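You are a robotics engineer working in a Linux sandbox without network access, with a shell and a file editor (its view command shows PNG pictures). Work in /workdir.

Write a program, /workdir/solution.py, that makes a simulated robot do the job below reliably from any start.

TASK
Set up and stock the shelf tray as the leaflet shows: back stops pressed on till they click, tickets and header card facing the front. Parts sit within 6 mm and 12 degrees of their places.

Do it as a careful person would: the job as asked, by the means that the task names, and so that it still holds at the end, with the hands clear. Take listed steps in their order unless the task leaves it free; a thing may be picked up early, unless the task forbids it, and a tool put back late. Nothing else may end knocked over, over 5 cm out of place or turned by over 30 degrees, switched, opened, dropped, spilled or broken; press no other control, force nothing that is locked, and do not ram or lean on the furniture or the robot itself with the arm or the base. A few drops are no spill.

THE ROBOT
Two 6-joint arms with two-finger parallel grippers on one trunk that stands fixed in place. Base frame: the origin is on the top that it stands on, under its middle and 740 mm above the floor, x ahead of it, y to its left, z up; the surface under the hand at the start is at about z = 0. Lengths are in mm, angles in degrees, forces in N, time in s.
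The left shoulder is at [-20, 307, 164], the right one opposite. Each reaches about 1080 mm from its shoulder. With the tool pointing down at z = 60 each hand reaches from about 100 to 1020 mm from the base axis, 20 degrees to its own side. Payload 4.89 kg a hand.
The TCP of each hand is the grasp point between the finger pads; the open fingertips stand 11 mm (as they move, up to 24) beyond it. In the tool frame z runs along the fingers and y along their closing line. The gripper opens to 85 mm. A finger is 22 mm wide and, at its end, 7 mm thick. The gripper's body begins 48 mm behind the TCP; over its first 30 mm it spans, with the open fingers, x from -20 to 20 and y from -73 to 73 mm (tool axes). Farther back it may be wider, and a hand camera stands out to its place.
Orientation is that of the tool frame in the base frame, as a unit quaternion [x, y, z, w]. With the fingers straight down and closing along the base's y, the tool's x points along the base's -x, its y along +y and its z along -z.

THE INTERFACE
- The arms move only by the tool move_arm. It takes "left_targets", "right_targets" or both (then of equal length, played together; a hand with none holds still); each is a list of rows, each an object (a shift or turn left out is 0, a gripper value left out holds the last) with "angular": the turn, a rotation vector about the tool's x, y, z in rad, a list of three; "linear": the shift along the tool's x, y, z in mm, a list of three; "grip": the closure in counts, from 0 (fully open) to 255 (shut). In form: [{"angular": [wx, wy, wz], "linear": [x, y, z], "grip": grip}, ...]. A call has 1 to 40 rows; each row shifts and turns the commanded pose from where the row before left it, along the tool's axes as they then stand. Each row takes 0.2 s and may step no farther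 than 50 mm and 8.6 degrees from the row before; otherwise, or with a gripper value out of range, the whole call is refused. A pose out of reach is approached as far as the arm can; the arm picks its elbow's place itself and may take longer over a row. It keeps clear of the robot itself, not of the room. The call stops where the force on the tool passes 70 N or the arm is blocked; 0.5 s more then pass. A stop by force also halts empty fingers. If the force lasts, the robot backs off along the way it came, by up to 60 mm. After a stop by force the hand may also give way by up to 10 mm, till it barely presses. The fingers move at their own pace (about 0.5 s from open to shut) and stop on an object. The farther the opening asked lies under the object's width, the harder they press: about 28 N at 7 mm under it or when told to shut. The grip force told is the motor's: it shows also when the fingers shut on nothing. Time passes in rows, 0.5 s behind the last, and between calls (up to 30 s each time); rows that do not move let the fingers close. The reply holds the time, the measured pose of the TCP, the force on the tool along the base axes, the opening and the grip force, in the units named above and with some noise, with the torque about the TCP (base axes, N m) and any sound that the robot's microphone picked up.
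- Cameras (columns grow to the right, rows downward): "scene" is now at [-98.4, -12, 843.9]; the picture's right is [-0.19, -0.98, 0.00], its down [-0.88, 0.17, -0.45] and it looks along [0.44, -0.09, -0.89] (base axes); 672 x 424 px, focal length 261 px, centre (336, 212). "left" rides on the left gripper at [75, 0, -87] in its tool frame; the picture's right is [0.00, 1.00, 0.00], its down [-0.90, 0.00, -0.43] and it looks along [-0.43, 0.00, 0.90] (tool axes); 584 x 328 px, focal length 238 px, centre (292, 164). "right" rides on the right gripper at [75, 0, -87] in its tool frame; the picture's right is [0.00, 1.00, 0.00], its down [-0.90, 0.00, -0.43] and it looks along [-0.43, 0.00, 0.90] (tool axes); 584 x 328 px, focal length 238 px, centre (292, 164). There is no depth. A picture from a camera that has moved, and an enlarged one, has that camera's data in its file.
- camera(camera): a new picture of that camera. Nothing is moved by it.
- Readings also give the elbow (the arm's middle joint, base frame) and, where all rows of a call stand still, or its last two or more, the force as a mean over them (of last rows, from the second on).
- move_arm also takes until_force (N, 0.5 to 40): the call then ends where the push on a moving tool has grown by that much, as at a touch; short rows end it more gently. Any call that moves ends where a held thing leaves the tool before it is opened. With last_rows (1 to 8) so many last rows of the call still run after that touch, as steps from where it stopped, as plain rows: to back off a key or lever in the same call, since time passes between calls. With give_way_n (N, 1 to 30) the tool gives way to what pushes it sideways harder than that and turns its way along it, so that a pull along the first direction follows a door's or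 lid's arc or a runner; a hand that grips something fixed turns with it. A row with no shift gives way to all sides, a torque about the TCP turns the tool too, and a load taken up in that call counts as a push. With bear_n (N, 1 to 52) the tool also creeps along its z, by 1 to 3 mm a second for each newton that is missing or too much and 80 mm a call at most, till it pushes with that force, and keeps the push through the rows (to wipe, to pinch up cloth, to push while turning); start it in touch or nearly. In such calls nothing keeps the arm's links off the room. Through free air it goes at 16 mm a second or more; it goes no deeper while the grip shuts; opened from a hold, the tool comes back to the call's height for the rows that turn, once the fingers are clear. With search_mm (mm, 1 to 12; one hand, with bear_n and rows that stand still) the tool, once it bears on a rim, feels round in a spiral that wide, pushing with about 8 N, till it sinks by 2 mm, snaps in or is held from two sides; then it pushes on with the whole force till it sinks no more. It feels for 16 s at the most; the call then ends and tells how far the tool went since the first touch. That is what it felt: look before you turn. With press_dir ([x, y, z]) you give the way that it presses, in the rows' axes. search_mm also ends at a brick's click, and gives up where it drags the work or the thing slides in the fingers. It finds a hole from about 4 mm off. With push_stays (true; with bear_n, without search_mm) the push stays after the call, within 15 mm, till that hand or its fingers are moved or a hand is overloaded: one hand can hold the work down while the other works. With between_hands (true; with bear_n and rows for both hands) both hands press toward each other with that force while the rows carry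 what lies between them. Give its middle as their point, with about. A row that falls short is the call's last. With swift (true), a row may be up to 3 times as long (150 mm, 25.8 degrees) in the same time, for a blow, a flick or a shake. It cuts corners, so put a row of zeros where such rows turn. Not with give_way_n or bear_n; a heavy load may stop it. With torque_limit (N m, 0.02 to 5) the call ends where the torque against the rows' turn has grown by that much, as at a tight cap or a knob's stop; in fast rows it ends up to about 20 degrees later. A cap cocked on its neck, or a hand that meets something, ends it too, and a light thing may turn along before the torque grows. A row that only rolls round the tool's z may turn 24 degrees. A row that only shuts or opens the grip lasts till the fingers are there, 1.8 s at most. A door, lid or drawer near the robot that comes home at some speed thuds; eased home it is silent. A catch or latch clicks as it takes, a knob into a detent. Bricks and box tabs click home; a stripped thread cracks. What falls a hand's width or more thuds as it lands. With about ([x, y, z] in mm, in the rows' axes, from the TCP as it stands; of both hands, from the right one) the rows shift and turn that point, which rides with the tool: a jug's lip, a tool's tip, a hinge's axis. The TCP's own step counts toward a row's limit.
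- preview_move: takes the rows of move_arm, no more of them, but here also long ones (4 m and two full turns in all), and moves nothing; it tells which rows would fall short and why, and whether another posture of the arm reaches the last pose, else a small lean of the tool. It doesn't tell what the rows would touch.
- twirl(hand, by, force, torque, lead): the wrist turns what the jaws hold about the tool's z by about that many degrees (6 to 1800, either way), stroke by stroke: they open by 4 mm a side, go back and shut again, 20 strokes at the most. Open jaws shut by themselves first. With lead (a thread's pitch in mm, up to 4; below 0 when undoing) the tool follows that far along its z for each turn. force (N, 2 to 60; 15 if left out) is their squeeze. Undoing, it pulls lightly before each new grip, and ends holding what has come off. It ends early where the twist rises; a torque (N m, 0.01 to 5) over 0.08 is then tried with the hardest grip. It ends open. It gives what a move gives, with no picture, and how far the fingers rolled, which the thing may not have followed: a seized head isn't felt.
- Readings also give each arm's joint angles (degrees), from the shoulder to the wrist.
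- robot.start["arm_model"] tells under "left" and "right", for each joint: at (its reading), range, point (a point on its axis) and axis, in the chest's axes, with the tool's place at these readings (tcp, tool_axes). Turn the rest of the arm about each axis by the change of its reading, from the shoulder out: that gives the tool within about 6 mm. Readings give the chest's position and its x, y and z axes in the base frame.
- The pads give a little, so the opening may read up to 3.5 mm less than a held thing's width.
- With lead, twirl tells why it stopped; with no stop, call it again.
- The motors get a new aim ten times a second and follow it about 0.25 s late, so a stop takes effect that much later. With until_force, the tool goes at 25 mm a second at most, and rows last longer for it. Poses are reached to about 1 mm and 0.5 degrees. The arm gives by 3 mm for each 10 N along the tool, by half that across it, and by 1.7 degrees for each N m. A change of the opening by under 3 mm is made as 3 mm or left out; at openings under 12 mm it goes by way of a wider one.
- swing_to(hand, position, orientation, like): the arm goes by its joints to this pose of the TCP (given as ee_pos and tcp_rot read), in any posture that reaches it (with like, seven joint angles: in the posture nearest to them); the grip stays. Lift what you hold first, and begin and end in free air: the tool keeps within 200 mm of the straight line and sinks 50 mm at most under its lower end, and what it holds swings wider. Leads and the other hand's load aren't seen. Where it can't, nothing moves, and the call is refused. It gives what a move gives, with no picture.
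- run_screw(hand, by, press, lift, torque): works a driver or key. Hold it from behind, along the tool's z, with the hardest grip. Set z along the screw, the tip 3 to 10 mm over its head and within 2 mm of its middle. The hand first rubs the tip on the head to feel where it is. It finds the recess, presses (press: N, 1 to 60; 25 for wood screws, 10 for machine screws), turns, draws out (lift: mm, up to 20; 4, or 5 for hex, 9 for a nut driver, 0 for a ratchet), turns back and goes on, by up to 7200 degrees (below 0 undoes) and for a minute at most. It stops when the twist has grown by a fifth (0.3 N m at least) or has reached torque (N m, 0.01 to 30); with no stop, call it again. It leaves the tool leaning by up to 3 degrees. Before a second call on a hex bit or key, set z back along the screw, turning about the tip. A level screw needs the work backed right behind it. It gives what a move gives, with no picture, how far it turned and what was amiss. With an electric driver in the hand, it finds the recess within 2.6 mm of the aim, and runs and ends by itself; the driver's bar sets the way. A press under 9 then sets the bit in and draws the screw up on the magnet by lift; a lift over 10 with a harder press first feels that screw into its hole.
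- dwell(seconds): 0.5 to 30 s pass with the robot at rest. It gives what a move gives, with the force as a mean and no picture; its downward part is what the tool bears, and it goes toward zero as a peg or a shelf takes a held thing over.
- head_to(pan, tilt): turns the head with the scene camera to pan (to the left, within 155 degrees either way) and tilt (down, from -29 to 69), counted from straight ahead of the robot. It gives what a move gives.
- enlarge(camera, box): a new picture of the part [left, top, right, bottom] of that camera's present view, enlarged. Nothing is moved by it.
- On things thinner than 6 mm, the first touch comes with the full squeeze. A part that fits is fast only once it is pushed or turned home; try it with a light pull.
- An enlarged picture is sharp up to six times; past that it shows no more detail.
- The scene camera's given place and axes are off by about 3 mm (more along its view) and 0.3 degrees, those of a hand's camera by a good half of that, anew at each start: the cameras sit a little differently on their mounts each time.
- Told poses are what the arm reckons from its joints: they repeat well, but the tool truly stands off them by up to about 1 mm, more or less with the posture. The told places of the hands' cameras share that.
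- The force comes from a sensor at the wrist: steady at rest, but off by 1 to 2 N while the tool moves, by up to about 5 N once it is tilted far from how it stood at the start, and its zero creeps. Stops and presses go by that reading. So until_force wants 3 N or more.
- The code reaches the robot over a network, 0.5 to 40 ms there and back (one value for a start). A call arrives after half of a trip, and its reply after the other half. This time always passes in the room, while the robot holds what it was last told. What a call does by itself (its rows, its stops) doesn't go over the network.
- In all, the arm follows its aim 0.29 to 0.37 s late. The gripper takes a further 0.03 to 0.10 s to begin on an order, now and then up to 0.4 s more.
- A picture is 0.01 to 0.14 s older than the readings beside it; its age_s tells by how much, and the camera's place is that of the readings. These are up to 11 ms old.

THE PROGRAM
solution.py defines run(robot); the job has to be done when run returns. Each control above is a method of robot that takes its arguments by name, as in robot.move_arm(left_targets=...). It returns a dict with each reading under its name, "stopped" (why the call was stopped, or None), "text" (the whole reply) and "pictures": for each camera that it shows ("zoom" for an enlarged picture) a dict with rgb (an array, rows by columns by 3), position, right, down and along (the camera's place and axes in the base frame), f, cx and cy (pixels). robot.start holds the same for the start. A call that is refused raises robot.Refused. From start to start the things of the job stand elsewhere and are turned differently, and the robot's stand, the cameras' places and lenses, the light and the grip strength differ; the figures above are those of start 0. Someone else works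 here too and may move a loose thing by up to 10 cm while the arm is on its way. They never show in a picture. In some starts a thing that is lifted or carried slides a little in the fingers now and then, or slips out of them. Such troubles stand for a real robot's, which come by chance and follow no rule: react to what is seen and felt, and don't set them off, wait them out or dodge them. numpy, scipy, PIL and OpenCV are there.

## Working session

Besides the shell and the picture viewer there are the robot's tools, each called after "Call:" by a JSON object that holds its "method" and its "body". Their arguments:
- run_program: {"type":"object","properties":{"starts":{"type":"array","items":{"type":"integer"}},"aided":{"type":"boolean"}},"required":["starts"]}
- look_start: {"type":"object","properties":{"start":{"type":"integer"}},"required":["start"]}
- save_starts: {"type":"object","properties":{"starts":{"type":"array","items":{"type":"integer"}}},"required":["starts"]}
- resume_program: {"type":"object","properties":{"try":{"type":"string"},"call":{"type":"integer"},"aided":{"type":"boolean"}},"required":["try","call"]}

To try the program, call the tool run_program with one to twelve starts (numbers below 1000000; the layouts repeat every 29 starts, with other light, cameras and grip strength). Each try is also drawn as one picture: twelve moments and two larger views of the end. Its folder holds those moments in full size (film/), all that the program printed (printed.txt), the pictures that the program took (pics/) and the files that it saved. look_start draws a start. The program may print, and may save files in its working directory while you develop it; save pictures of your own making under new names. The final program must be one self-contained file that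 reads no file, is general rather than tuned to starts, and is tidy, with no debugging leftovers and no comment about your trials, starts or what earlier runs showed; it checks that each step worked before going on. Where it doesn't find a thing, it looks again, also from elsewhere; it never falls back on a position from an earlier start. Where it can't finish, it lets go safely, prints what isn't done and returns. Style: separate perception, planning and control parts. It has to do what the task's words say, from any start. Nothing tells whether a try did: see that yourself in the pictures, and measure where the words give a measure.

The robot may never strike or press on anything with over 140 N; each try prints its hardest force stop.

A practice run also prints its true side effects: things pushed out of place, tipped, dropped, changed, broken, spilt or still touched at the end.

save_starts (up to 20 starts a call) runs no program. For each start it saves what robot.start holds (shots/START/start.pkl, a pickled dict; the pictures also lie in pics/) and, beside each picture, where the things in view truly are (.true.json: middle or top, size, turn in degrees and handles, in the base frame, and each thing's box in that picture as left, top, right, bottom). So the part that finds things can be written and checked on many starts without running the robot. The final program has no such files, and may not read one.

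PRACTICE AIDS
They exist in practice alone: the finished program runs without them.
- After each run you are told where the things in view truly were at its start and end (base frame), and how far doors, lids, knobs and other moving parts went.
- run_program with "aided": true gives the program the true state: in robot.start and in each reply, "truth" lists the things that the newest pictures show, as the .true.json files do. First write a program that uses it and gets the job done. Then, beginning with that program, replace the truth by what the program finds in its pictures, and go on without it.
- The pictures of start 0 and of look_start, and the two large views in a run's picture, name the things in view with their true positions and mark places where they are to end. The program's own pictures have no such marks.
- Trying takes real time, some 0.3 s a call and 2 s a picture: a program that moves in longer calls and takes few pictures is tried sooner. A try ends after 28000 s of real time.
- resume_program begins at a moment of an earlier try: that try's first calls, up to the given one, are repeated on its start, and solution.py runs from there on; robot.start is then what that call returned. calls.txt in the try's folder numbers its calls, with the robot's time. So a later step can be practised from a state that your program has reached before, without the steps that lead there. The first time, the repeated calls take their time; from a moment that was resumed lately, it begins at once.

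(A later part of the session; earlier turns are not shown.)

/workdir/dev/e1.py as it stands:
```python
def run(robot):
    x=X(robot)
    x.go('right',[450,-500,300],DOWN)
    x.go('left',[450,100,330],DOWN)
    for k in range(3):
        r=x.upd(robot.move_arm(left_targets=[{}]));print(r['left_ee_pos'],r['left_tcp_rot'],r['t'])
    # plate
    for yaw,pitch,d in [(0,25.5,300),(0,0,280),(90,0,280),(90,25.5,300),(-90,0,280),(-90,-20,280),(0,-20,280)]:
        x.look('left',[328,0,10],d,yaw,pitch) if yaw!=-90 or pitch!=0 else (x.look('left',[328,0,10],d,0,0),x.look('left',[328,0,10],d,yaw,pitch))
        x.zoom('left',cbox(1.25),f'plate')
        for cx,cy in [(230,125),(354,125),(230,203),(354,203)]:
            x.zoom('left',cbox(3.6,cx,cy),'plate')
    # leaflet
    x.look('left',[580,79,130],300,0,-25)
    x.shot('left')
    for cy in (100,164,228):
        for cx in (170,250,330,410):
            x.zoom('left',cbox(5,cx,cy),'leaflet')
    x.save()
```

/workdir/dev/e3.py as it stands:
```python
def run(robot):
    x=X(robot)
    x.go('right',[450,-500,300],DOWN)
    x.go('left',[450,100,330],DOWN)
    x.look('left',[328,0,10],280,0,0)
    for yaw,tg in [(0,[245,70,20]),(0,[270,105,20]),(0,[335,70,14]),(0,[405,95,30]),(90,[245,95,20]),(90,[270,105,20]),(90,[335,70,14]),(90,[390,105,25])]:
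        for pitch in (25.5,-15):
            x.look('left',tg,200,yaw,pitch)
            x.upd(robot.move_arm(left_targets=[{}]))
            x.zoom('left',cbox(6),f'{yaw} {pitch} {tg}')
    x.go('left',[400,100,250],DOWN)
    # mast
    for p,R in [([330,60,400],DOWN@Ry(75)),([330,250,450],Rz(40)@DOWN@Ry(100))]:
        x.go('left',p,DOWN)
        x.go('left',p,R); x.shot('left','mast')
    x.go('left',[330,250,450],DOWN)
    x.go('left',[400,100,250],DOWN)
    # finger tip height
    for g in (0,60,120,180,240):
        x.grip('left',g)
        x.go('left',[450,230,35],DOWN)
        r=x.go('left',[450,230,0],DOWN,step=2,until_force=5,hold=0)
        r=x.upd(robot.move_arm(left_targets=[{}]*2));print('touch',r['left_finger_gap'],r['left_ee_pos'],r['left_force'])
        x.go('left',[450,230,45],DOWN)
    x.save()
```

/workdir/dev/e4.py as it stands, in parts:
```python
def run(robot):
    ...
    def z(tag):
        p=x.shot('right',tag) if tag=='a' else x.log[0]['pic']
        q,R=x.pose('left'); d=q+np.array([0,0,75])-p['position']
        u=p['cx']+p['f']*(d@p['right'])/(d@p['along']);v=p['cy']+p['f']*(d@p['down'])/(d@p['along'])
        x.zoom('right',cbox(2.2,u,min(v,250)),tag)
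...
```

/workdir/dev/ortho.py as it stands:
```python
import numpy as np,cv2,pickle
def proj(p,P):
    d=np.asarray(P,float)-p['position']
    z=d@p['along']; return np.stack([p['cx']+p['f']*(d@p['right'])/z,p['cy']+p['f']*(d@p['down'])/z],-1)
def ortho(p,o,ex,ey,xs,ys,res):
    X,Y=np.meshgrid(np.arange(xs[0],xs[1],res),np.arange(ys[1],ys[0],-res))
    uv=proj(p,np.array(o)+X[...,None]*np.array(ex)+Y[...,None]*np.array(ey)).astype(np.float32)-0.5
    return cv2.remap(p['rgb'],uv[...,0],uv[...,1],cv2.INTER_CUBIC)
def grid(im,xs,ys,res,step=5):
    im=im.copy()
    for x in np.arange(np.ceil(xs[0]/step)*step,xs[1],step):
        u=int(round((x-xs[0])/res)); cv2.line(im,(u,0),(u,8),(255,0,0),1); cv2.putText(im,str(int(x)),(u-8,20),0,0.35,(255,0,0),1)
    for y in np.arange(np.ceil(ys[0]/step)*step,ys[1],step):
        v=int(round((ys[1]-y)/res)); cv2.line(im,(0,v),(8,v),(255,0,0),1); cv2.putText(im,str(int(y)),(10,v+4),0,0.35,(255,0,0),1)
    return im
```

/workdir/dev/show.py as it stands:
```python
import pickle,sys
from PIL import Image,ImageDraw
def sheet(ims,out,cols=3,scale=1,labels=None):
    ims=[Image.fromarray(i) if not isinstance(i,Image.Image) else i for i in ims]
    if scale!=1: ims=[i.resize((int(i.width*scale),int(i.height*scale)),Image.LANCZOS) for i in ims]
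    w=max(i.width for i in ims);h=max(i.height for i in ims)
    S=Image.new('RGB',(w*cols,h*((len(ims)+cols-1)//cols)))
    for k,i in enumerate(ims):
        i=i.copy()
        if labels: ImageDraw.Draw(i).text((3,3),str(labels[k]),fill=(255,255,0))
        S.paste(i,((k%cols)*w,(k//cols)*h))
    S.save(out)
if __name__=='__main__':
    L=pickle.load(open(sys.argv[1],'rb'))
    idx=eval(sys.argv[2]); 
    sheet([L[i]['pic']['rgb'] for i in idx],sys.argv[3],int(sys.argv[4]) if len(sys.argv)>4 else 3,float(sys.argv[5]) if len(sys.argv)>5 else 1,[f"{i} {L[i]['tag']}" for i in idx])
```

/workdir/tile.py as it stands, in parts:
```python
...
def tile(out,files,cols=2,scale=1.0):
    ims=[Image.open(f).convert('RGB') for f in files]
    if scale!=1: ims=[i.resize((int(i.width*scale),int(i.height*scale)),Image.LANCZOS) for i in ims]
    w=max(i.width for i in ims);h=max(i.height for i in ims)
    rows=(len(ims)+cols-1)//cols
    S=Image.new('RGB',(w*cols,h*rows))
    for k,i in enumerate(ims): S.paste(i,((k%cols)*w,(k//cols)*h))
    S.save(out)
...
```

View /tmp/a.png

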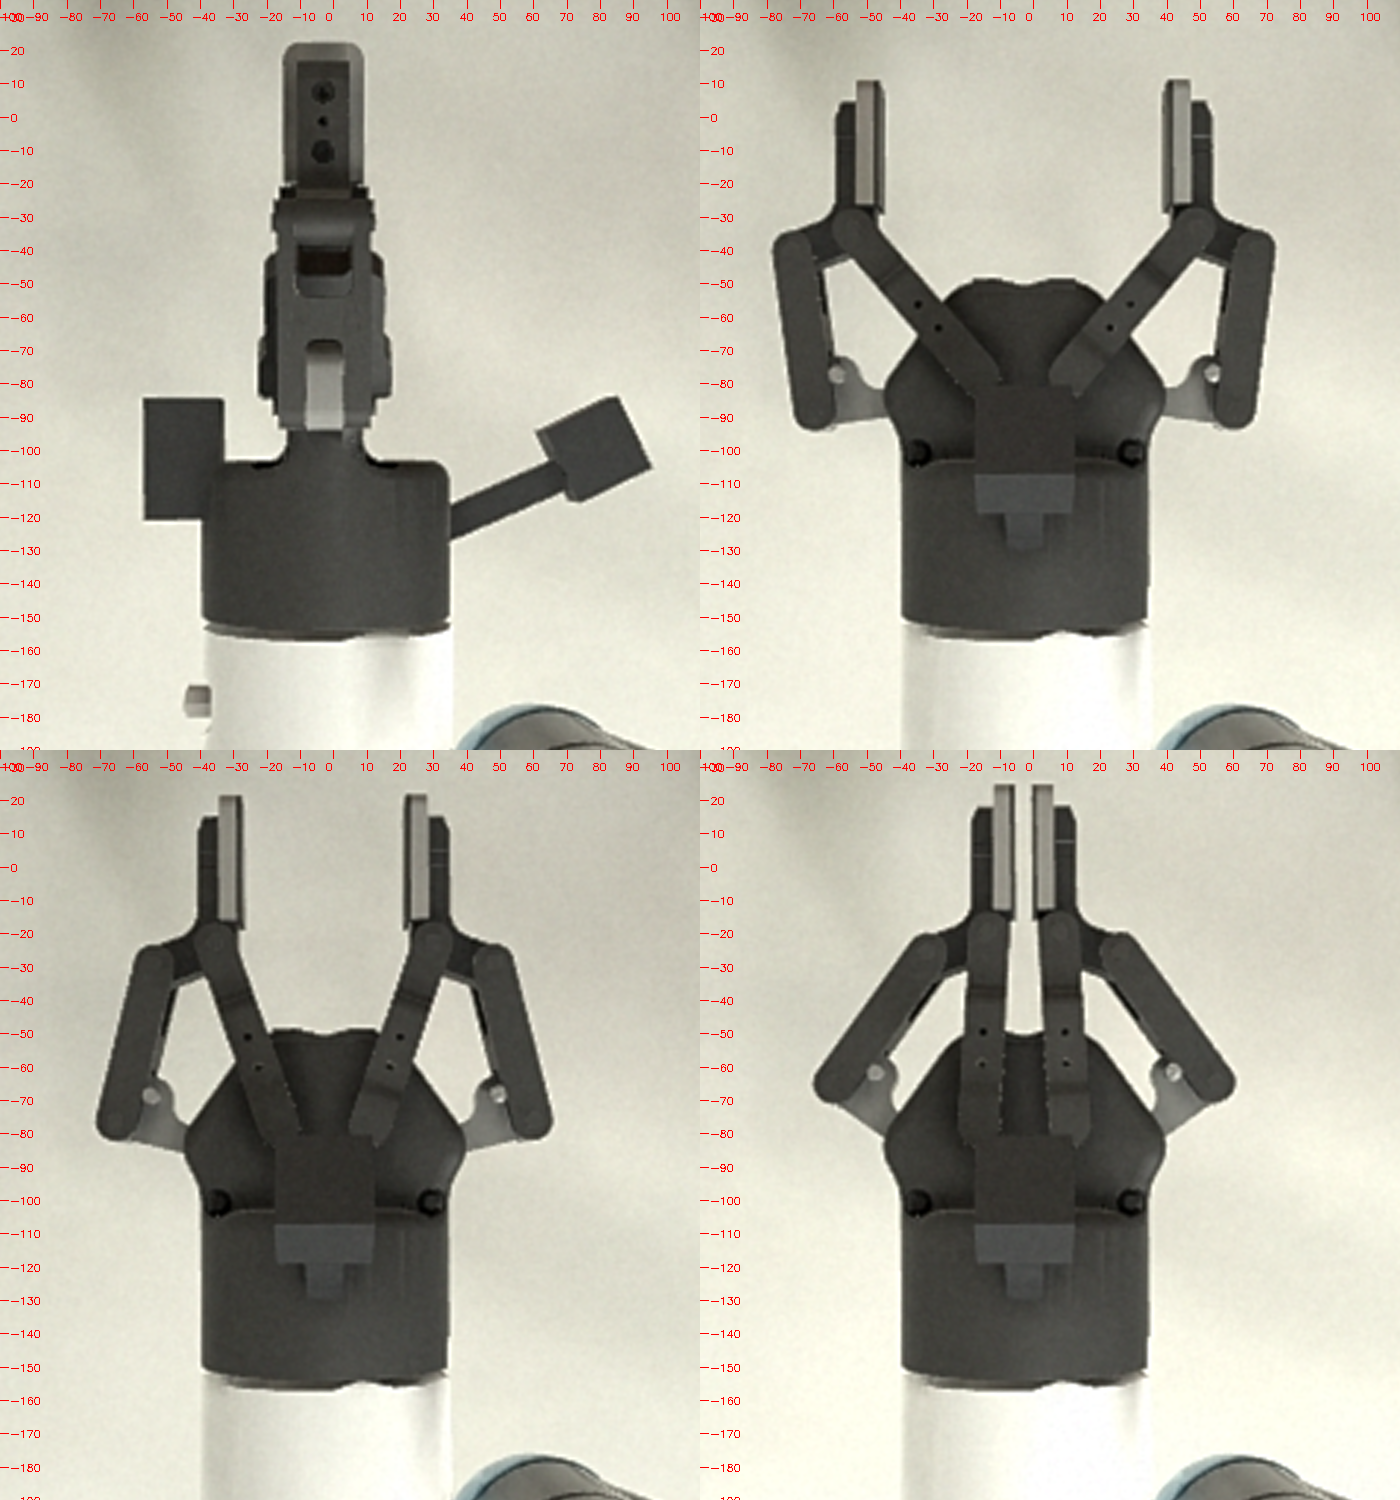

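```bash
cd /workdir
mkdir -p dev/src; cd dev/src; cat > a_geometry.py <<'E'
"""Sets up and stocks the shelf tray as its leaflet shows.

Sections: geometry, the kit, the robot's body, perception, planning, control, the job.
Lengths are in mm, angles in degrees; a pose is a 4 x 4 matrix in the base frame.
"""
import itertools
from dataclasses import dataclass, field

import cv2
import numpy as np
from scipy import ndimage
from scipy.spatial import ConvexHull
from scipy.spatial.transform import Rotation

# =====================================================================================
# GEOMETRY
# =====================================================================================

X, Y, Z = np.eye(3)


def unit(v):
    return v / (np.linalg.norm(v, axis=-1, keepdims=True) + 1e-12)


def frame(rotation=None, position=(0, 0, 0)):
    pose = np.eye(4)
    if rotation is not None:
        pose[:3, :3] = rotation
    pose[:3, 3] = position
    return pose


def shift(x=0.0, y=0.0, z=0.0):
    return frame(position=(x, y, z))


def turn(axis, degrees):
    return frame(cv2.Rodrigues(np.radians(degrees) * np.asarray(axis, float))[0])


def inverse(pose):
    return frame(pose[:3, :3].T, -pose[:3, :3].T @ pose[:3, 3])


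def apply(pose, points):
    return np.asarray(points, float) @ pose[:3, :3].T + pose[:3, 3]


def rotation_vector(pose):
    return Rotation.from_matrix(pose[:3, :3]).as_rotvec()


def heading(pose):
    return np.degrees(np.arctan2(pose[1, 0], pose[0, 0]))


def difference(a, b):
    """Distance and angle between two poses."""
    return (np.linalg.norm(a[:3, 3] - b[:3, 3]),
            np.degrees(np.linalg.norm(rotation_vector(inverse(a) @ b))))


def nudge(step):
    """The pose for a small step: three shifts, then a rotation vector in degrees."""
    return frame(cv2.Rodrigues(np.radians(np.asarray(step[3:], float)))[0], step[:3])


def straight(a, b, step=40.0, angle=7.0):
    """Poses on the straight way from a to b, without a."""
    distance, degrees = difference(a, b)
    count = int(max(1, np.ceil(distance / step), np.ceil(degrees / angle)))
    spin = rotation_vector(inverse(a) @ b)
    return [frame(a[:3, :3] @ cv2.Rodrigues(spin * s)[0], a[:3, 3] + (b[:3, 3] - a[:3, 3]) * s)
            for s in np.arange(1, count + 1) / count]


DOWN = turn(Y, 180)


class Boxes:
    """A set of oriented boxes, for clearances and for lines of sight."""

    def __init__(self, centres, axes, halves):
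        self.centres, self.axes, self.halves = centres, axes, halves

    @classmethod
    def spanning(cls, *spans):
        """Boxes from (x0, x1, y0, y1, z0, z1) spans."""
        spans = np.array(spans, float).reshape(-1, 3, 2)
        return cls(spans.mean(2), np.tile(np.eye(3), (len(spans), 1, 1)),
                   np.abs(spans[..., 1] - spans[..., 0]) / 2)

    @classmethod
    def joined(cls, sets):
        sets = [cls.spanning(), *sets]
        return cls(*(np.concatenate([getattr(s, name) for s in sets])
                     for name in ("centres", "axes", "halves")))

    def __len__(self):
        return len(self.centres)

    def at(self, pose):
        return Boxes(apply(pose, self.centres), pose[:3, :3] @ self.axes, self.halves)

    def grown(self, by):
        return Boxes(self.centres, self.axes, self.halves + by)

    def corners(self):
        signs = np.array(list(itertools.product((-1, 1), repeat=3)))
        return self.centres[:, None] + (signs * self.halves[:, None]) @ self.axes.transpose(0, 2, 1)

    def local(self, points):
        """Points in the axes of each box: (boxes, points, 3)."""
        return (points[None] - self.centres[:, None]) @ self.axes

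    def distance(self, points):
        """Signed distance from each point to the nearest box."""
        out = np.abs(self.local(points)) - self.halves[:, None]
        gaps = np.linalg.norm(np.maximum(out, 0), axis=2) + np.minimum(out.max(2), 0)
        return gaps.min(0, initial=1e9)

    def hide(self, points, eye):
        """Which points cannot be seen from the eye."""
        start = self.local(points)
        ray = self.local(eye[None]) - start
        ray[np.abs(ray) < 1e-9] = 1e-9
        a, b = (-self.halves[:, None] - start) / ray, (self.halves[:, None] - start) / ray
        enter, leave = np.minimum(a, b).max(2), np.maximum(a, b).min(2)
        return ((enter < leave) & (leave > 0) & (enter < 1)).any(0)

    def clearance(self, other, limit=40.0):
        """Smallest gap to the other boxes by separating axes; the limit if it is wider."""
        if not len(self) or not len(other):
            return limit
        out = np.maximum(np.abs(other.local(self.centres)) - other.halves[:, None], 0)
        j, i = np.nonzero(np.linalg.norm(out, axis=2) < np.linalg.norm(self.halves, axis=1) + limit)
        if not len(i):
            return limit
        a, b = self.axes[i].transpose(0, 2, 1), other.axes[j].transpose(0, 2, 1)
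        crossed = np.cross(a[:, :, None], b[:, None]).reshape(-1, 9, 3)
        crossed[np.linalg.norm(crossed, axis=2) < 1e-3] = Z
        axes = np.concatenate([a, b, unit(crossed)], 1)
        gaps = (np.abs(axes @ (self.centres[i] - other.centres[j])[..., None])
                - np.abs(axes @ self.axes[i]) @ self.halves[i][..., None]
                - np.abs(axes @ other.axes[j]) @ other.halves[j][..., None])
        return min(limit, gaps.max(1).min())


def convex_edges(corners):
    """Edges of a convex body as (start, end, normal of one face, normal of the other)."""
    hull = ConvexHull(corners)
    edges = []
    for i, neighbours in enumerate(hull.neighbors):
        for j in neighbours:
            if j > i and hull.equations[i, :3] @ hull.equations[j, :3] < 0.999:
                a, b = np.intersect1d(hull.simplices[i], hull.simplices[j])
                edges.append((hull.points[a], hull.points[b], hull.equations[i, :3], hull.equations[j, :3]))
    return edges


class Outline:
    """Points along the edges of convex bodies, with the faces that meet there."""

    def __init__(self, bodies, spacing=3.0, lines=()):
        rows = []
        edges = [edge for body in bodies for edge in convex_edges(body)] + list(lines)
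        for a, b, one, other in edges:
            length = np.linalg.norm(b - a)
            count = int(np.clip(length / spacing, 3, 40))
            margin = min(1.5 / length, 0.3)
            rows += [(a + (b - a) * s, (b - a) / length, one, other)
                     for s in np.linspace(margin, 1 - margin, count)]
        self.points, self.tangents, self.one, self.other = np.array(rows).transpose(1, 0, 2)
E
cd ..; cat > t_plate.py <<'E'
exec(open('src/a_geometry.py').read())
import pickle
from scipy.optimize import least_squares
L=[l for r in ('005','007') for l in pickle.load(open(f'../runs/{r}_start22/log.pkl','rb')) if l['tag'] not in ('leaflet','mast','')]
print(len(L))
P0=dict(top=12,pitch=74.5,ty=-85,tl=28.2,tw=5.4,th=20,fy=-61.5,fl=117.2,fw=5.4,fh=24,dy=9,dl=63.7,dw=5.4,dh=24,py=1,pl=12,pw=5,ph=20,hy=83.7,hl=105,hw=6.2,hh=36,rim=1.7,hrim=2.3)
names=list(P0)
def spans(P):
    s=[]
    def b(x,y,a,c,h): s.append((x-a,x+a,y-c,y+c,P['top'],h))
    for k in (-1,0,1): b(k*P['pitch'],P['ty'],P['tl'],P['tw'],P['th']); b(k*P['pitch'],P['py'],P['pl'],P['pw'],P['ph'])
    for k in (-1.5,-.5,.5,1.5): b(k*P['pitch'],P['dy'],P['dw'],P['dl'],P['dh'])
    b(0,P['fy'],P['fl'],P['fw'],P['fh']); b(0,P['hy'],P['hl'],P['hw'],P['hh'])
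    return s
def pts(P):
    S=spans(P);out=[];tan=[];nrm=[];kind=[]
    for si,(x0,x1,y0,y1,z0,z1) in enumerate(S):
        peg=si in(1,3,5)
        for (a,b,n) in [((x0,y0),(x1,y0),-Y),((x0,y1),(x1,y1),Y),((x0,y0),(x0,y1),-X),((x1,y0),(x1,y1),X)]:
            ln=np.hypot(*np.subtract(spans0[si][1:4:2],spans0[si][0:3:2])*np.abs(n[1::-1]))
            m=int(np.clip(ln/3,3,40))
            for t in np.linspace(.3 if ln<15 else .06,.7 if ln<15 else .94,m):
                p=np.array(a)+(np.array(b)-a)*t
                for k,(z,inn) in enumerate([(z1,0),(z0,0),(z1,P['hrim'] if si==11 else P['rim'])]):
                    if k==2 and (peg or ln<15): continue
                    out.append([p[0]-n[0]*inn,p[1]-n[1]*inn,z]);tan.append(np.cross(n,Z));nrm.append(n);kind.append(k)
    for n,c,h in [(X,135,95),(-X,135,95),(Y,95,135),(-Y,95,135)]:
        pass
    return np.array(out),np.array(tan),np.array(nrm),np.array(kind)
spans0=spans(P0)
def tool(l): return frame(Rotation.from_quat(l['state']['left_tcp_rot']).as_matrix(),l['state']['left_ee_pos'])
def cam(l,d):
    p=l['pic'];C=frame(np.array([p['right'],p['down'],p['along']]).T,p['position']);return C@nudge(d)
def proj(l,C,W):
    p=l['pic'];q=apply(inverse(C),W);return q[:,:2]/q[:,2:]*p['f']+[p['cx'],p['cy']],q[:,2]
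def unpack(v): return dict(zip(names,v[9:])),shift(v[0],v[1])@turn(Z,v[2]),v[3:9]
v=np.r_[328,0,-90,np.zeros(6),[P0[k] for k in names]].astype(float);v0=v.copy()
G=[cv2.GaussianBlur(np.log(l['pic']['rgb'].astype(np.float32).mean(2)+15),(0,0),1.0) for l in L]
for it,win in enumerate([1.2,1.0,.8,.6,.5,.5]):
    P,T,d=unpack(v);p,t,n,kind=pts(P);W=apply(T,p);B=Boxes.spanning(*spans(P)).at(T).grown(-0.15)
    obs=[]
    for l,g in zip(L,G):
        C=cam(l,d);uv,z=proj(l,C,W);uv2,_=proj(l,C,W+t@T[:3,:3].T);tt=unit(uv2-uv);nn=tt[:,::-1]*[1,-1]
        F=Boxes.spanning((-16,16,40,75,-100,13),(-16,16,-75,-40,-100,13)).at(tool(l))
        ok=(uv>8).all(1)&(uv<[576,320]).all(1)&~B.hide(W,C[:3,3])&~F.hide(W,C[:3,3])
        i=np.nonzero(ok)[0];s=np.linspace(-1,1,41)*win;sc=l['pic']['f']/z[i]
        def samp(o): 
            q=(uv[i,None]+nn[i,None]*(s[None]*sc[:,None]+o)[...,None]-.5).astype(np.float32)
            return sum(cv2.remap(g,(q[...,0]+k*tt[i,0:1]).astype(np.float32),(q[...,1]+k*tt[i,1:2]).astype(np.float32),cv2.INTER_CUBIC) for k in(-2,0,2))/3
        r=np.abs(samp(.75)-samp(-.75));k=r.argmax(1);good=(k>0)&(k<40)&(r.max(1)>0.03)
        i=i[good];obs.append((i,uv[i]+nn[i]*(s[k[good]]*sc[good])[:,None],nn[i],sc[good]))
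    def res(v):
        P,T,d=unpack(v);W=apply(T,pts(P)[0]);o=[]
        for l,(i,q,nn,sc) in zip(L,obs): o.append(((proj(l,cam(l,d),W[i])[0]-q)*nn).sum(1)/sc)
        return np.concatenate(o+[(v[1:2]-0)*.1,(v[0:1]-328)*5,v[3:6]/10,v[6:9]/1,(v[9:]-v0[9:])*.05])
    r=least_squares(res,v,loss='cauchy',f_scale=0.25,max_nfev=8);v=r.x
    print(len(r.fun),np.median(np.abs(r.fun)),np.round(v[:9],2))
print({k:round(float(x),2) for k,x in zip(names,v[9:])})
E
time python3 t_plate.py
```

```text
51
17478 0.33433621894320287 [ 3.280e+02  1.700e-01 -8.995e+01  3.000e-01 -1.200e-01 -1.130e+00
 -7.000e-02 -8.000e-02 -4.000e-02]
17310 0.2799169215237522 [ 3.280e+02  1.900e-01 -8.997e+01  5.600e-01 -1.900e-01 -1.760e+00
 -9.000e-02 -1.500e-01 -2.000e-02]
17528 0.23621161525764556 [ 3.280e+02  1.700e-01 -8.998e+01  7.300e-01 -1.000e-01 -1.950e+00
 -7.000e-02 -1.800e-01 -1.000e-02]
16431 0.18974158486478976 [ 3.28e+02  1.20e-01 -9.00e+01  7.40e-01  1.70e-01 -1.98e+00 -2.00e-02
 -1.90e-01 -0.00e+00]
16161 0.17043298271171042 [ 3.280e+02  9.000e-02 -9.001e+01  7.400e-01  2.700e-01 -2.000e+00
  0.000e+00 -1.900e-01  1.000e-02]
16568 0.1644322199564348 [ 3.280e+02  7.000e-02 -9.001e+01  7.600e-01  1.800e-01 -2.040e+00
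 -2.000e-02 -1.900e-01  1.000e-02]
{'top': 12.63, 'pitch': 74.0, 'ty': -84.72, 'tl': 27.65, 'tw': 5.51, 'th': 20.31, 'fy': -61.25, 'fl': 117.11, 'fw': 5.48, 'fh': 24.37, 'dy': 9.08, 'dl': 63.46, 'dw': 4.65, 'dh': 24.48, 'py': 1.06, 'pl': 10.84, 'pw': 4.83, 'ph': 19.91, 'hy': 84.27, 'hl': 106.95, 'hw': 6.58, 'hh': 36.26, 'rim': 1.91, 'hrim': 2.85}
real	1m24.860s
user	1m31.383s
sys	0m0.440s
```

```bash
cd /workdir/dev; cat > t2.py <<'E'
exec(open('src/a_geometry.py').read())
import pickle
from ortho import *
from show import sheet
L=pickle.load(open('../runs/007_start22/log.pkl','rb'))
def fix(p,d=[.76,.18,-2.04,0,-.19,0]):
    C=frame(np.array([p['right'],p['down'],p['along']]).T,p['position'])@nudge(d)
    return dict(p,right=C[:3,0],down=C[:3,1],along=C[:3,2],position=C[:3,3])
ims=[]
for i,z,xs,ys in [(0,20,(-108,-40),(-96,-72)),(2,24,(-140,-72),(-72,-48)),(10,24,(-140,-72),(-72,-48)),(4,20,(-108,-40),(-11,13)),(6,24,(-140,-72),(58,82)),(6,36,(-140,-72),(72,96)),(14,36,(-140,-72),(72,96)),(12,20,(-108,-40),(-11,13))]:
    im=ortho(fix(L[i]['pic']),[328,0,z],[0,-1,0],[1,0,0],xs,ys,0.08)
    im=np.clip((im/255.)**0.7*255,0,255).astype(np.uint8)
    ims.append(grid(im,xs,ys,0.08,2 if 0 else 4))
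sheet(ims,'/tmp/a.png',2)
E
python3 t2.py
```

```text
(no output)
```

View /tmp/a.png

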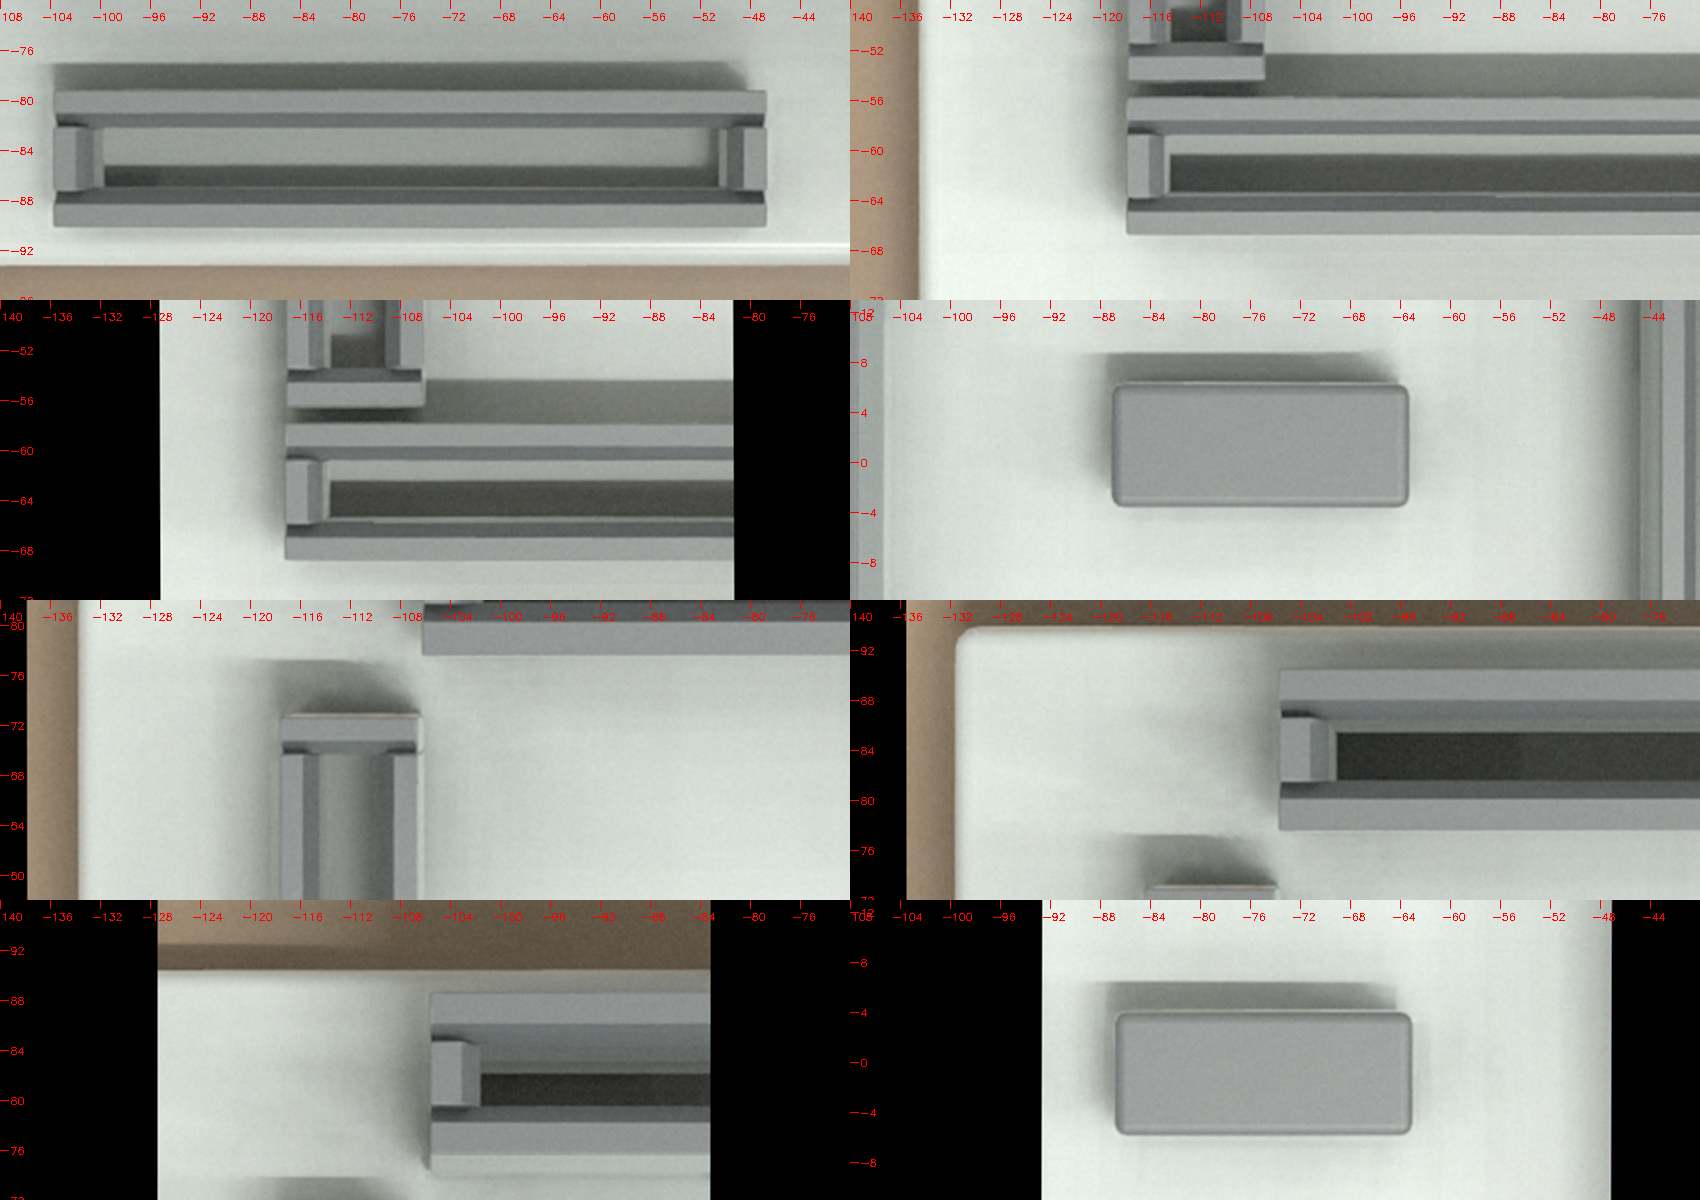

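```bash
cd /workdir/dev; cat > t3.py <<'E'
exec(open('src/a_geometry.py').read())
import pickle,json
from ortho import proj
from show import sheet
import colorsys
for s in range(0,29):
    d=pickle.load(open(f'../shots/{s}/start.pkl','rb'))['pictures']['scene'];th=json.load(open(f'../shots/{s}/pics/000_scene.true.json'))['things']
    im=d['rgb'].astype(float)
    def col(P): 
        uv=proj(d,P).astype(int);return np.median(im[np.clip(uv[:,1],0,423),np.clip(uv[:,0],0,671)],0)
    ff=[t for t in th if t['name']=='front fence'][0]['centre']
    g=np.array([[x,y,0] for x in range(100,700,20) for y in range(-350,350,20)])
    tb=col(g)
    lf=col(np.array([[x,ff[1]+y,80] for x in range(590,620,3) for y in range(0,120,5)]))
    pl=[t for t in th if t['name']=='shelf tray plate'][0];T=shift(*pl['centre'][:2])@turn(Z,pl['yaw'])
    pc=col(apply(T,[[x+k,y,12] for k in(-75,0,75) for x in(-10,0,10) for y in(-30,-25,25,30,40)]))
    lr=lambda c:np.round([np.log(c[0]/c[1]),np.log(c[2]/c[1])],2)
    print(s,tb,lf,pc,'table',lr(tb),'leaf',lr(lf),'plate',lr(pc),'t/l',lr(tb/lf),'t/p',lr(tb/pc),np.round(tb[1]/pc[1],2))
ims=[pickle.load(open(f'../shots/{s}/start.pkl','rb'))['pictures']['scene']['rgb'] for s in (8,10,12,13,14,21)]
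sheet(ims,'/tmp/a.png',2,1.15)
E
python3 t3.py
```

```text
0 [141. 114.  84.] [238. 231. 204.] [212. 220. 208.] table [ 0.21 -0.31] leaf [ 0.03 -0.12] plate [-0.04 -0.06] t/l [ 0.18 -0.18] t/p [ 0.25 -0.25] 0.52
1 [100.  82.  65.] [180. 174. 162.] [144. 150. 152.] table [ 0.2  -0.23] leaf [ 0.03 -0.07] plate [-0.04  0.01] t/l [ 0.16 -0.16] t/p [ 0.24 -0.25] 0.55
2 [145. 116.  87.] [242.  231.5 206. ] [208. 212. 201.] table [ 0.22 -0.29] leaf [ 0.04 -0.12] plate [-0.02 -0.05] t/l [ 0.18 -0.17] t/p [ 0.24 -0.23] 0.55
3 [130. 109.  87.] [158.  156.5 148. ] [177. 190. 194.] table [ 0.18 -0.23] leaf [ 0.01 -0.06] plate [-0.07  0.02] t/l [ 0.17 -0.17] t/p [ 0.25 -0.25] 0.57
4 [110.  89.  67.] [191. 182. 161.] [157. 162. 153.] table [ 0.21 -0.28] leaf [ 0.05 -0.12] plate [-0.03 -0.06] t/l [ 0.16 -0.16] t/p [ 0.24 -0.23] 0.55
5 [129. 101.  76.] [211. 195. 173.] [180. 181. 172.] table [ 0.24 -0.28] leaf [ 0.08 -0.12] plate [-0.01 -0.05] t/l [ 0.17 -0.16] t/p [ 0.25 -0.23] 0.56
6 [111.  94.  80.] [198. 194. 192.] [151. 161. 171.] table [ 0.17 -0.16] leaf [ 0.02 -0.01] plate [-0.06  0.06] t/l [ 0.15 -0.15] t/p [ 0.23 -0.22] 0.58
7 [122. 103.  84.] [211. 210. 200.] [161. 174. 176.] table [ 0.17 -0.2 ] leaf [ 0.   -0.05] plate [-0.08  0.01] t/l [ 0.16 -0.16] t/p [ 0.25 -0.22] 0.59
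8 [109.  86.  67.] [172. 159. 146.] [155. 154. 153.] table [ 0.24 -0.25] leaf [ 0.08 -0.09] plate [ 0.01 -0.01] t/l [ 0.16 -0.16] t/p [ 0.23 -0.24] 0.56
9 [138. 110.  87.] [229. 217. 203.] [186. 189. 188.] table [ 0.23 -0.23] leaf [ 0.05 -0.07] plate [-0.02 -0.01] t/l [ 0.17 -0.17] t/p [ 0.24 -0.23] 0.58
10 [103.  79.  62.] [135. 116. 105.] [145. 144. 142.] table [ 0.27 -0.24] leaf [ 0.15 -0.1 ] plate [ 0.01 -0.01] t/l [ 0.11 -0.14] t/p [ 0.26 -0.23] 0.55
11 [99. 79. 59.] [168. 156. 139.] [143. 144. 137.] table [ 0.23 -0.29] leaf [ 0.07 -0.12] plate [-0.01 -0.05] t/l [ 0.15 -0.18] t/p [ 0.23 -0.24] 0.55
12 [138. 115.  92.] [237.  236.  224.5] [179. 193. 194.] table [ 0.18 -0.22] leaf [ 0.   -0.05] plate [-0.08  0.01] t/l [ 0.18 -0.17] t/p [ 0.26 -0.23] 0.6
13 [93. 78. 59.] [138. 134. 122.] [127. 135. 131.] table [ 0.18 -0.28] leaf [ 0.03 -0.09] plate [-0.06 -0.03] t/l [ 0.15 -0.19] t/p [ 0.24 -0.25] 0.58
14 [101.  81.  63.] [148.5 138.5 126. ] [142. 141. 140.] table [ 0.22 -0.25] leaf [ 0.07 -0.09] plate [ 0.01 -0.01] t/l [ 0.15 -0.16] t/p [ 0.21 -0.24] 0.57
15 [110.   89.   68.5] [193. 185. 169.] [151. 157. 153.] table [ 0.21 -0.26] leaf [ 0.04 -0.09] plate [-0.04 -0.03] t/l [ 0.17 -0.17] t/p [ 0.25 -0.24] 0.57
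16 [121. 103.  83.] [220. 219. 208.] [165. 176. 176.] table [ 0.16 -0.22] leaf [ 0.   -0.05] plate [-0.06  0.  ] t/l [ 0.16 -0.16] t/p [ 0.23 -0.22] 0.59
17 [149. 125.  97.] [244. 237. 215.] [197. 206. 199.] table [ 0.18 -0.25] leaf [ 0.03 -0.1 ] plate [-0.04 -0.03] t/l [ 0.15 -0.16] t/p [ 0.22 -0.22] 0.61
18 [112.   92.   71.5] [190.5 182.5 164.5] [149. 154. 148.] table [ 0.2  -0.25] leaf [ 0.04 -0.1 ] plate [-0.03 -0.04] t/l [ 0.15 -0.15] t/p [ 0.23 -0.21] 0.6
19 [107.  93.  77.] [179. 180. 174.] [156. 170. 176.] table [ 0.14 -0.19] leaf [-0.01 -0.03] plate [-0.09  0.03] t/l [ 0.15 -0.15] t/p [ 0.23 -0.22] 0.55
20 [134. 107.  79.] [188.  175.5 157. ] [184. 185. 174.] table [ 0.23 -0.3 ] leaf [ 0.07 -0.11] plate [-0.01 -0.06] t/l [ 0.16 -0.19] t/p [ 0.23 -0.24] 0.58
21 [122. 104.  81.] [200. 199. 182.] [168. 182. 178.] table [ 0.16 -0.25] leaf [ 0.01 -0.09] plate [-0.08 -0.02] t/l [ 0.15 -0.16] t/p [ 0.24 -0.23] 0.57
22 [134.  109.5  85. ] [222. 213. 194.] [198. 205. 198.] table [ 0.2  -0.25] leaf [ 0.04 -0.09] plate [-0.03 -0.03] t/l [ 0.16 -0.16] t/p [ 0.24 -0.22] 0.53
23 [107.  88.  68.] [178. 171. 152.] [156. 163. 157.] table [ 0.2  -0.26] leaf [ 0.04 -0.12] plate [-0.04 -0.04] t/l [ 0.16 -0.14] t/p [ 0.24 -0.22] 0.54
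24 [108.  89.  68.] [185. 180. 161.] [153. 160. 153.] table [ 0.19 -0.27] leaf [ 0.03 -0.11] plate [-0.04 -0.04] t/l [ 0.17 -0.16] t/p [ 0.24 -0.22] 0.56
25 [104.  85.  69.] [176. 172. 162.] [146. 153. 155.] table [ 0.2  -0.21] leaf [ 0.02 -0.06] plate [-0.05  0.01] t/l [ 0.18 -0.15] t/p [ 0.25 -0.22] 0.56
26 [123.  99.  81.] [188.5 178.5 169. ] [176. 182. 184.] table [ 0.22 -0.2 ] leaf [ 0.05 -0.05] plate [-0.03  0.01] t/l [ 0.16 -0.15] t/p [ 0.25 -0.21] 0.54
27 [129. 112.  96.] [215.5 218.  218. ] [176. 192. 206.] table [ 0.14 -0.15] leaf [-0.01  0.  ] plate [-0.09  0.07] t/l [ 0.15 -0.15] t/p [ 0.23 -0.22] 0.58
28 [107.  86.  65.] [199. 188. 167.] [151. 152. 145.] table [ 0.22 -0.28] leaf [ 0.06 -0.12] plate [-0.01 -0.05] t/l [ 0.16 -0.16] t/p [ 0.23 -0.23] 0.57
```

View /tmp/a.png

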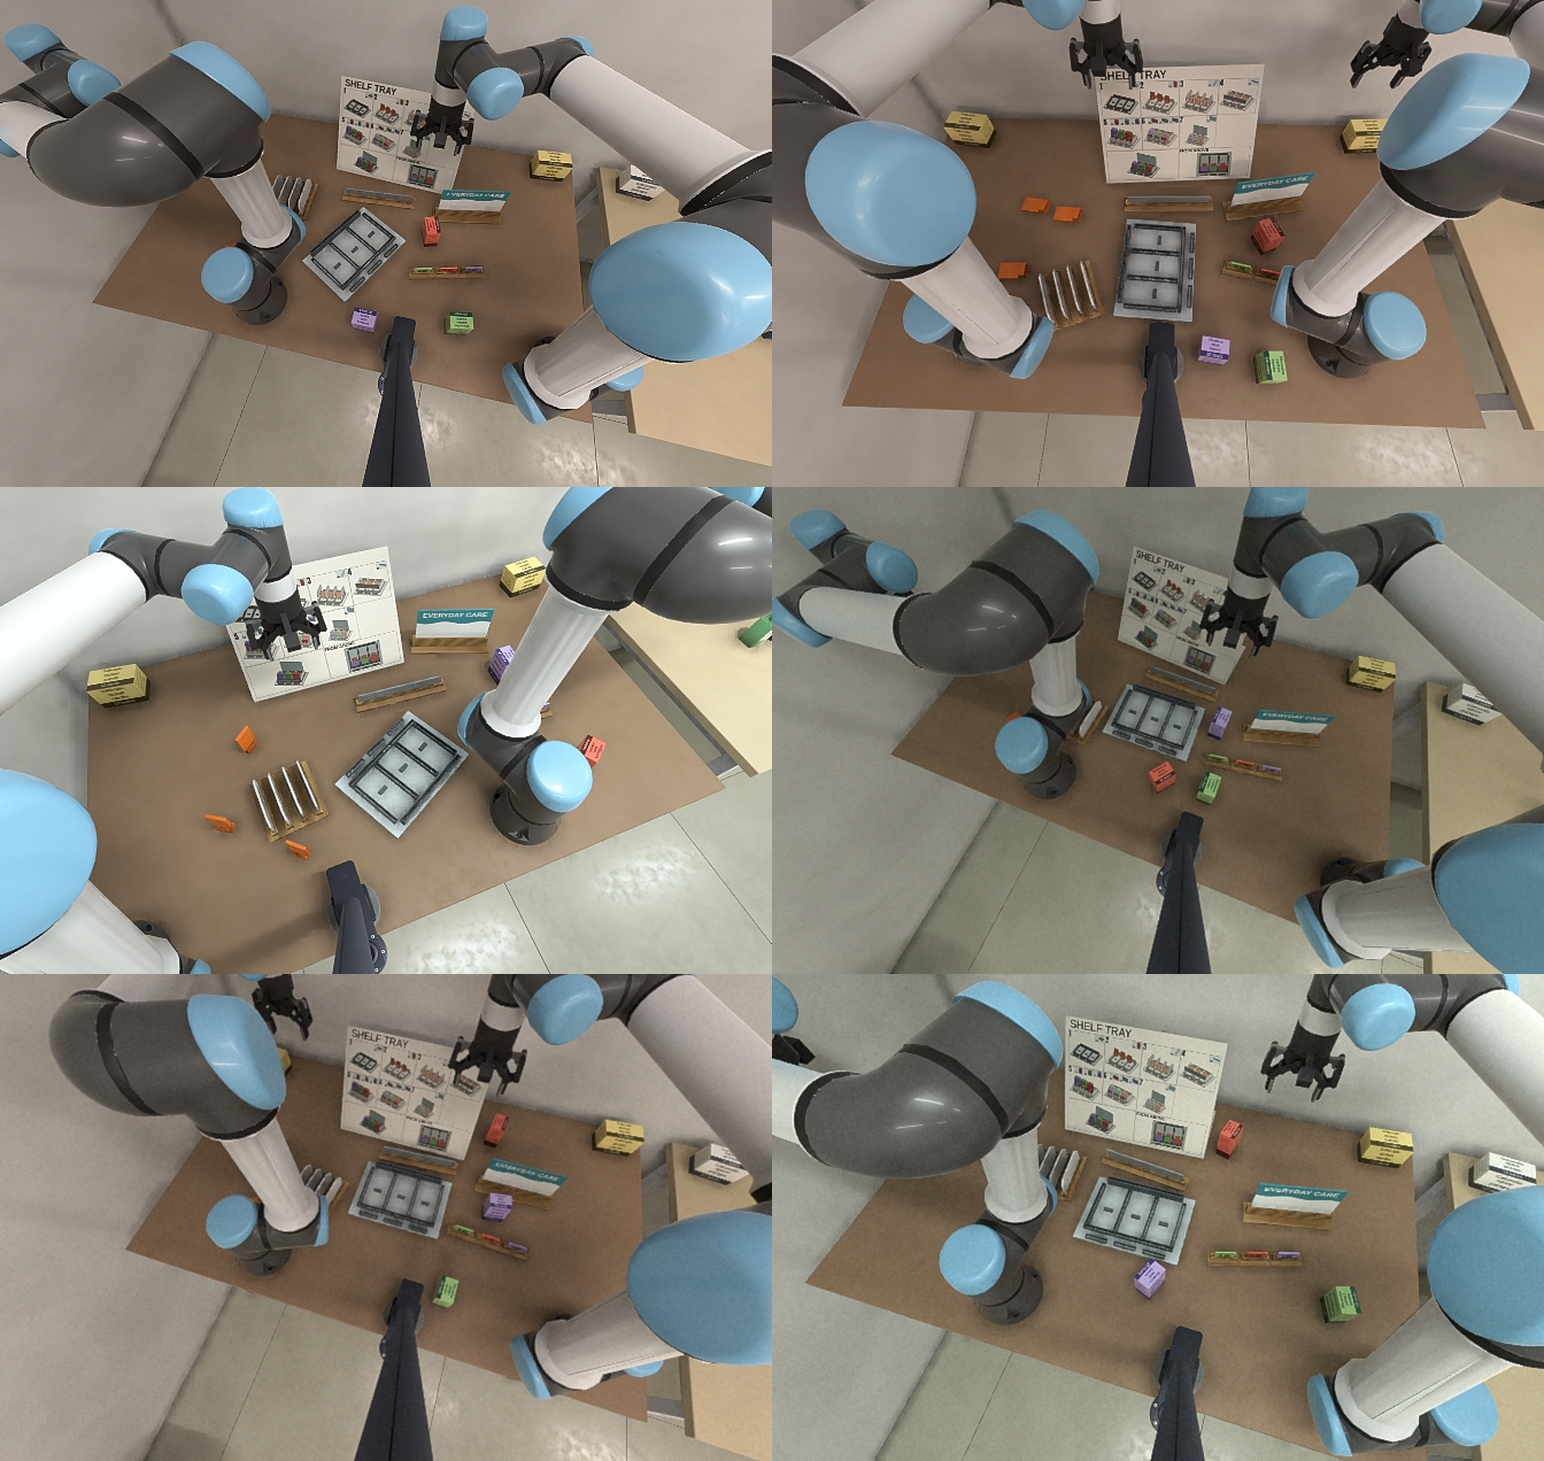

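```bash
cd /workdir/dev; cat > t4.py <<'E'
import pickle,numpy as np
from ortho import *
from show import sheet
def hit(s,u,v,z):
    p=pickle.load(open(f'../shots/{s}/start.pkl','rb'))['pictures']['scene']
    d=p['along']+p['right']*(u/1.15-p['cx'])/p['f']+p['down']*(v/1.15-p['cy'])/p['f']
    return np.round(p['position']+d*(z-p['position'][2])/d[2])
print(8,hit(8,94,301,0),hit(8,572,150,0),hit(8,150,480,-740),hit(8,215,345,-740))
print(10,hit(10,843-772,405,0),hit(10,1483-772,427,0),hit(10,947-772,113,0),hit(10,950-772,480,-740),hit(10,975-772,412,-740))
print(12,hit(12,88,720-487,0),hit(12,724,787-487,0),hit(12,500,570-487,0),hit(12,87,800-487,0))
print(13,hit(13,892-772,753-487,0),hit(13,850-772,965-487,-740),hit(13,965-772,800-487,-740))
ims=[]
for s in (0,12,3,7):
    p=pickle.load(open(f'../shots/{s}/start.pkl','rb'))['pictures']['scene']
    ims.append(p['rgb'])
sheet(ims,'/tmp/a.png',2,1.15)
E
python3 t4.py
```

```text
8 [-50. 902.   0.] [ 870. -499.    0.] [-642.  930. -740.] [ -74.  922. -740.]
10 [-100.  692.    0.] [ -96. -691.    0.] [770. 725.   0.] [-342.  782. -740.] [-109.  749. -740.]
12 [666. 508.   0.] [ -59. -882.    0.] [ 808. -774.    0.] [435. 509.   0.]
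13 [-51. 895.   0.] [-826. 1120. -740.] [ -79. 1110. -740.]
```

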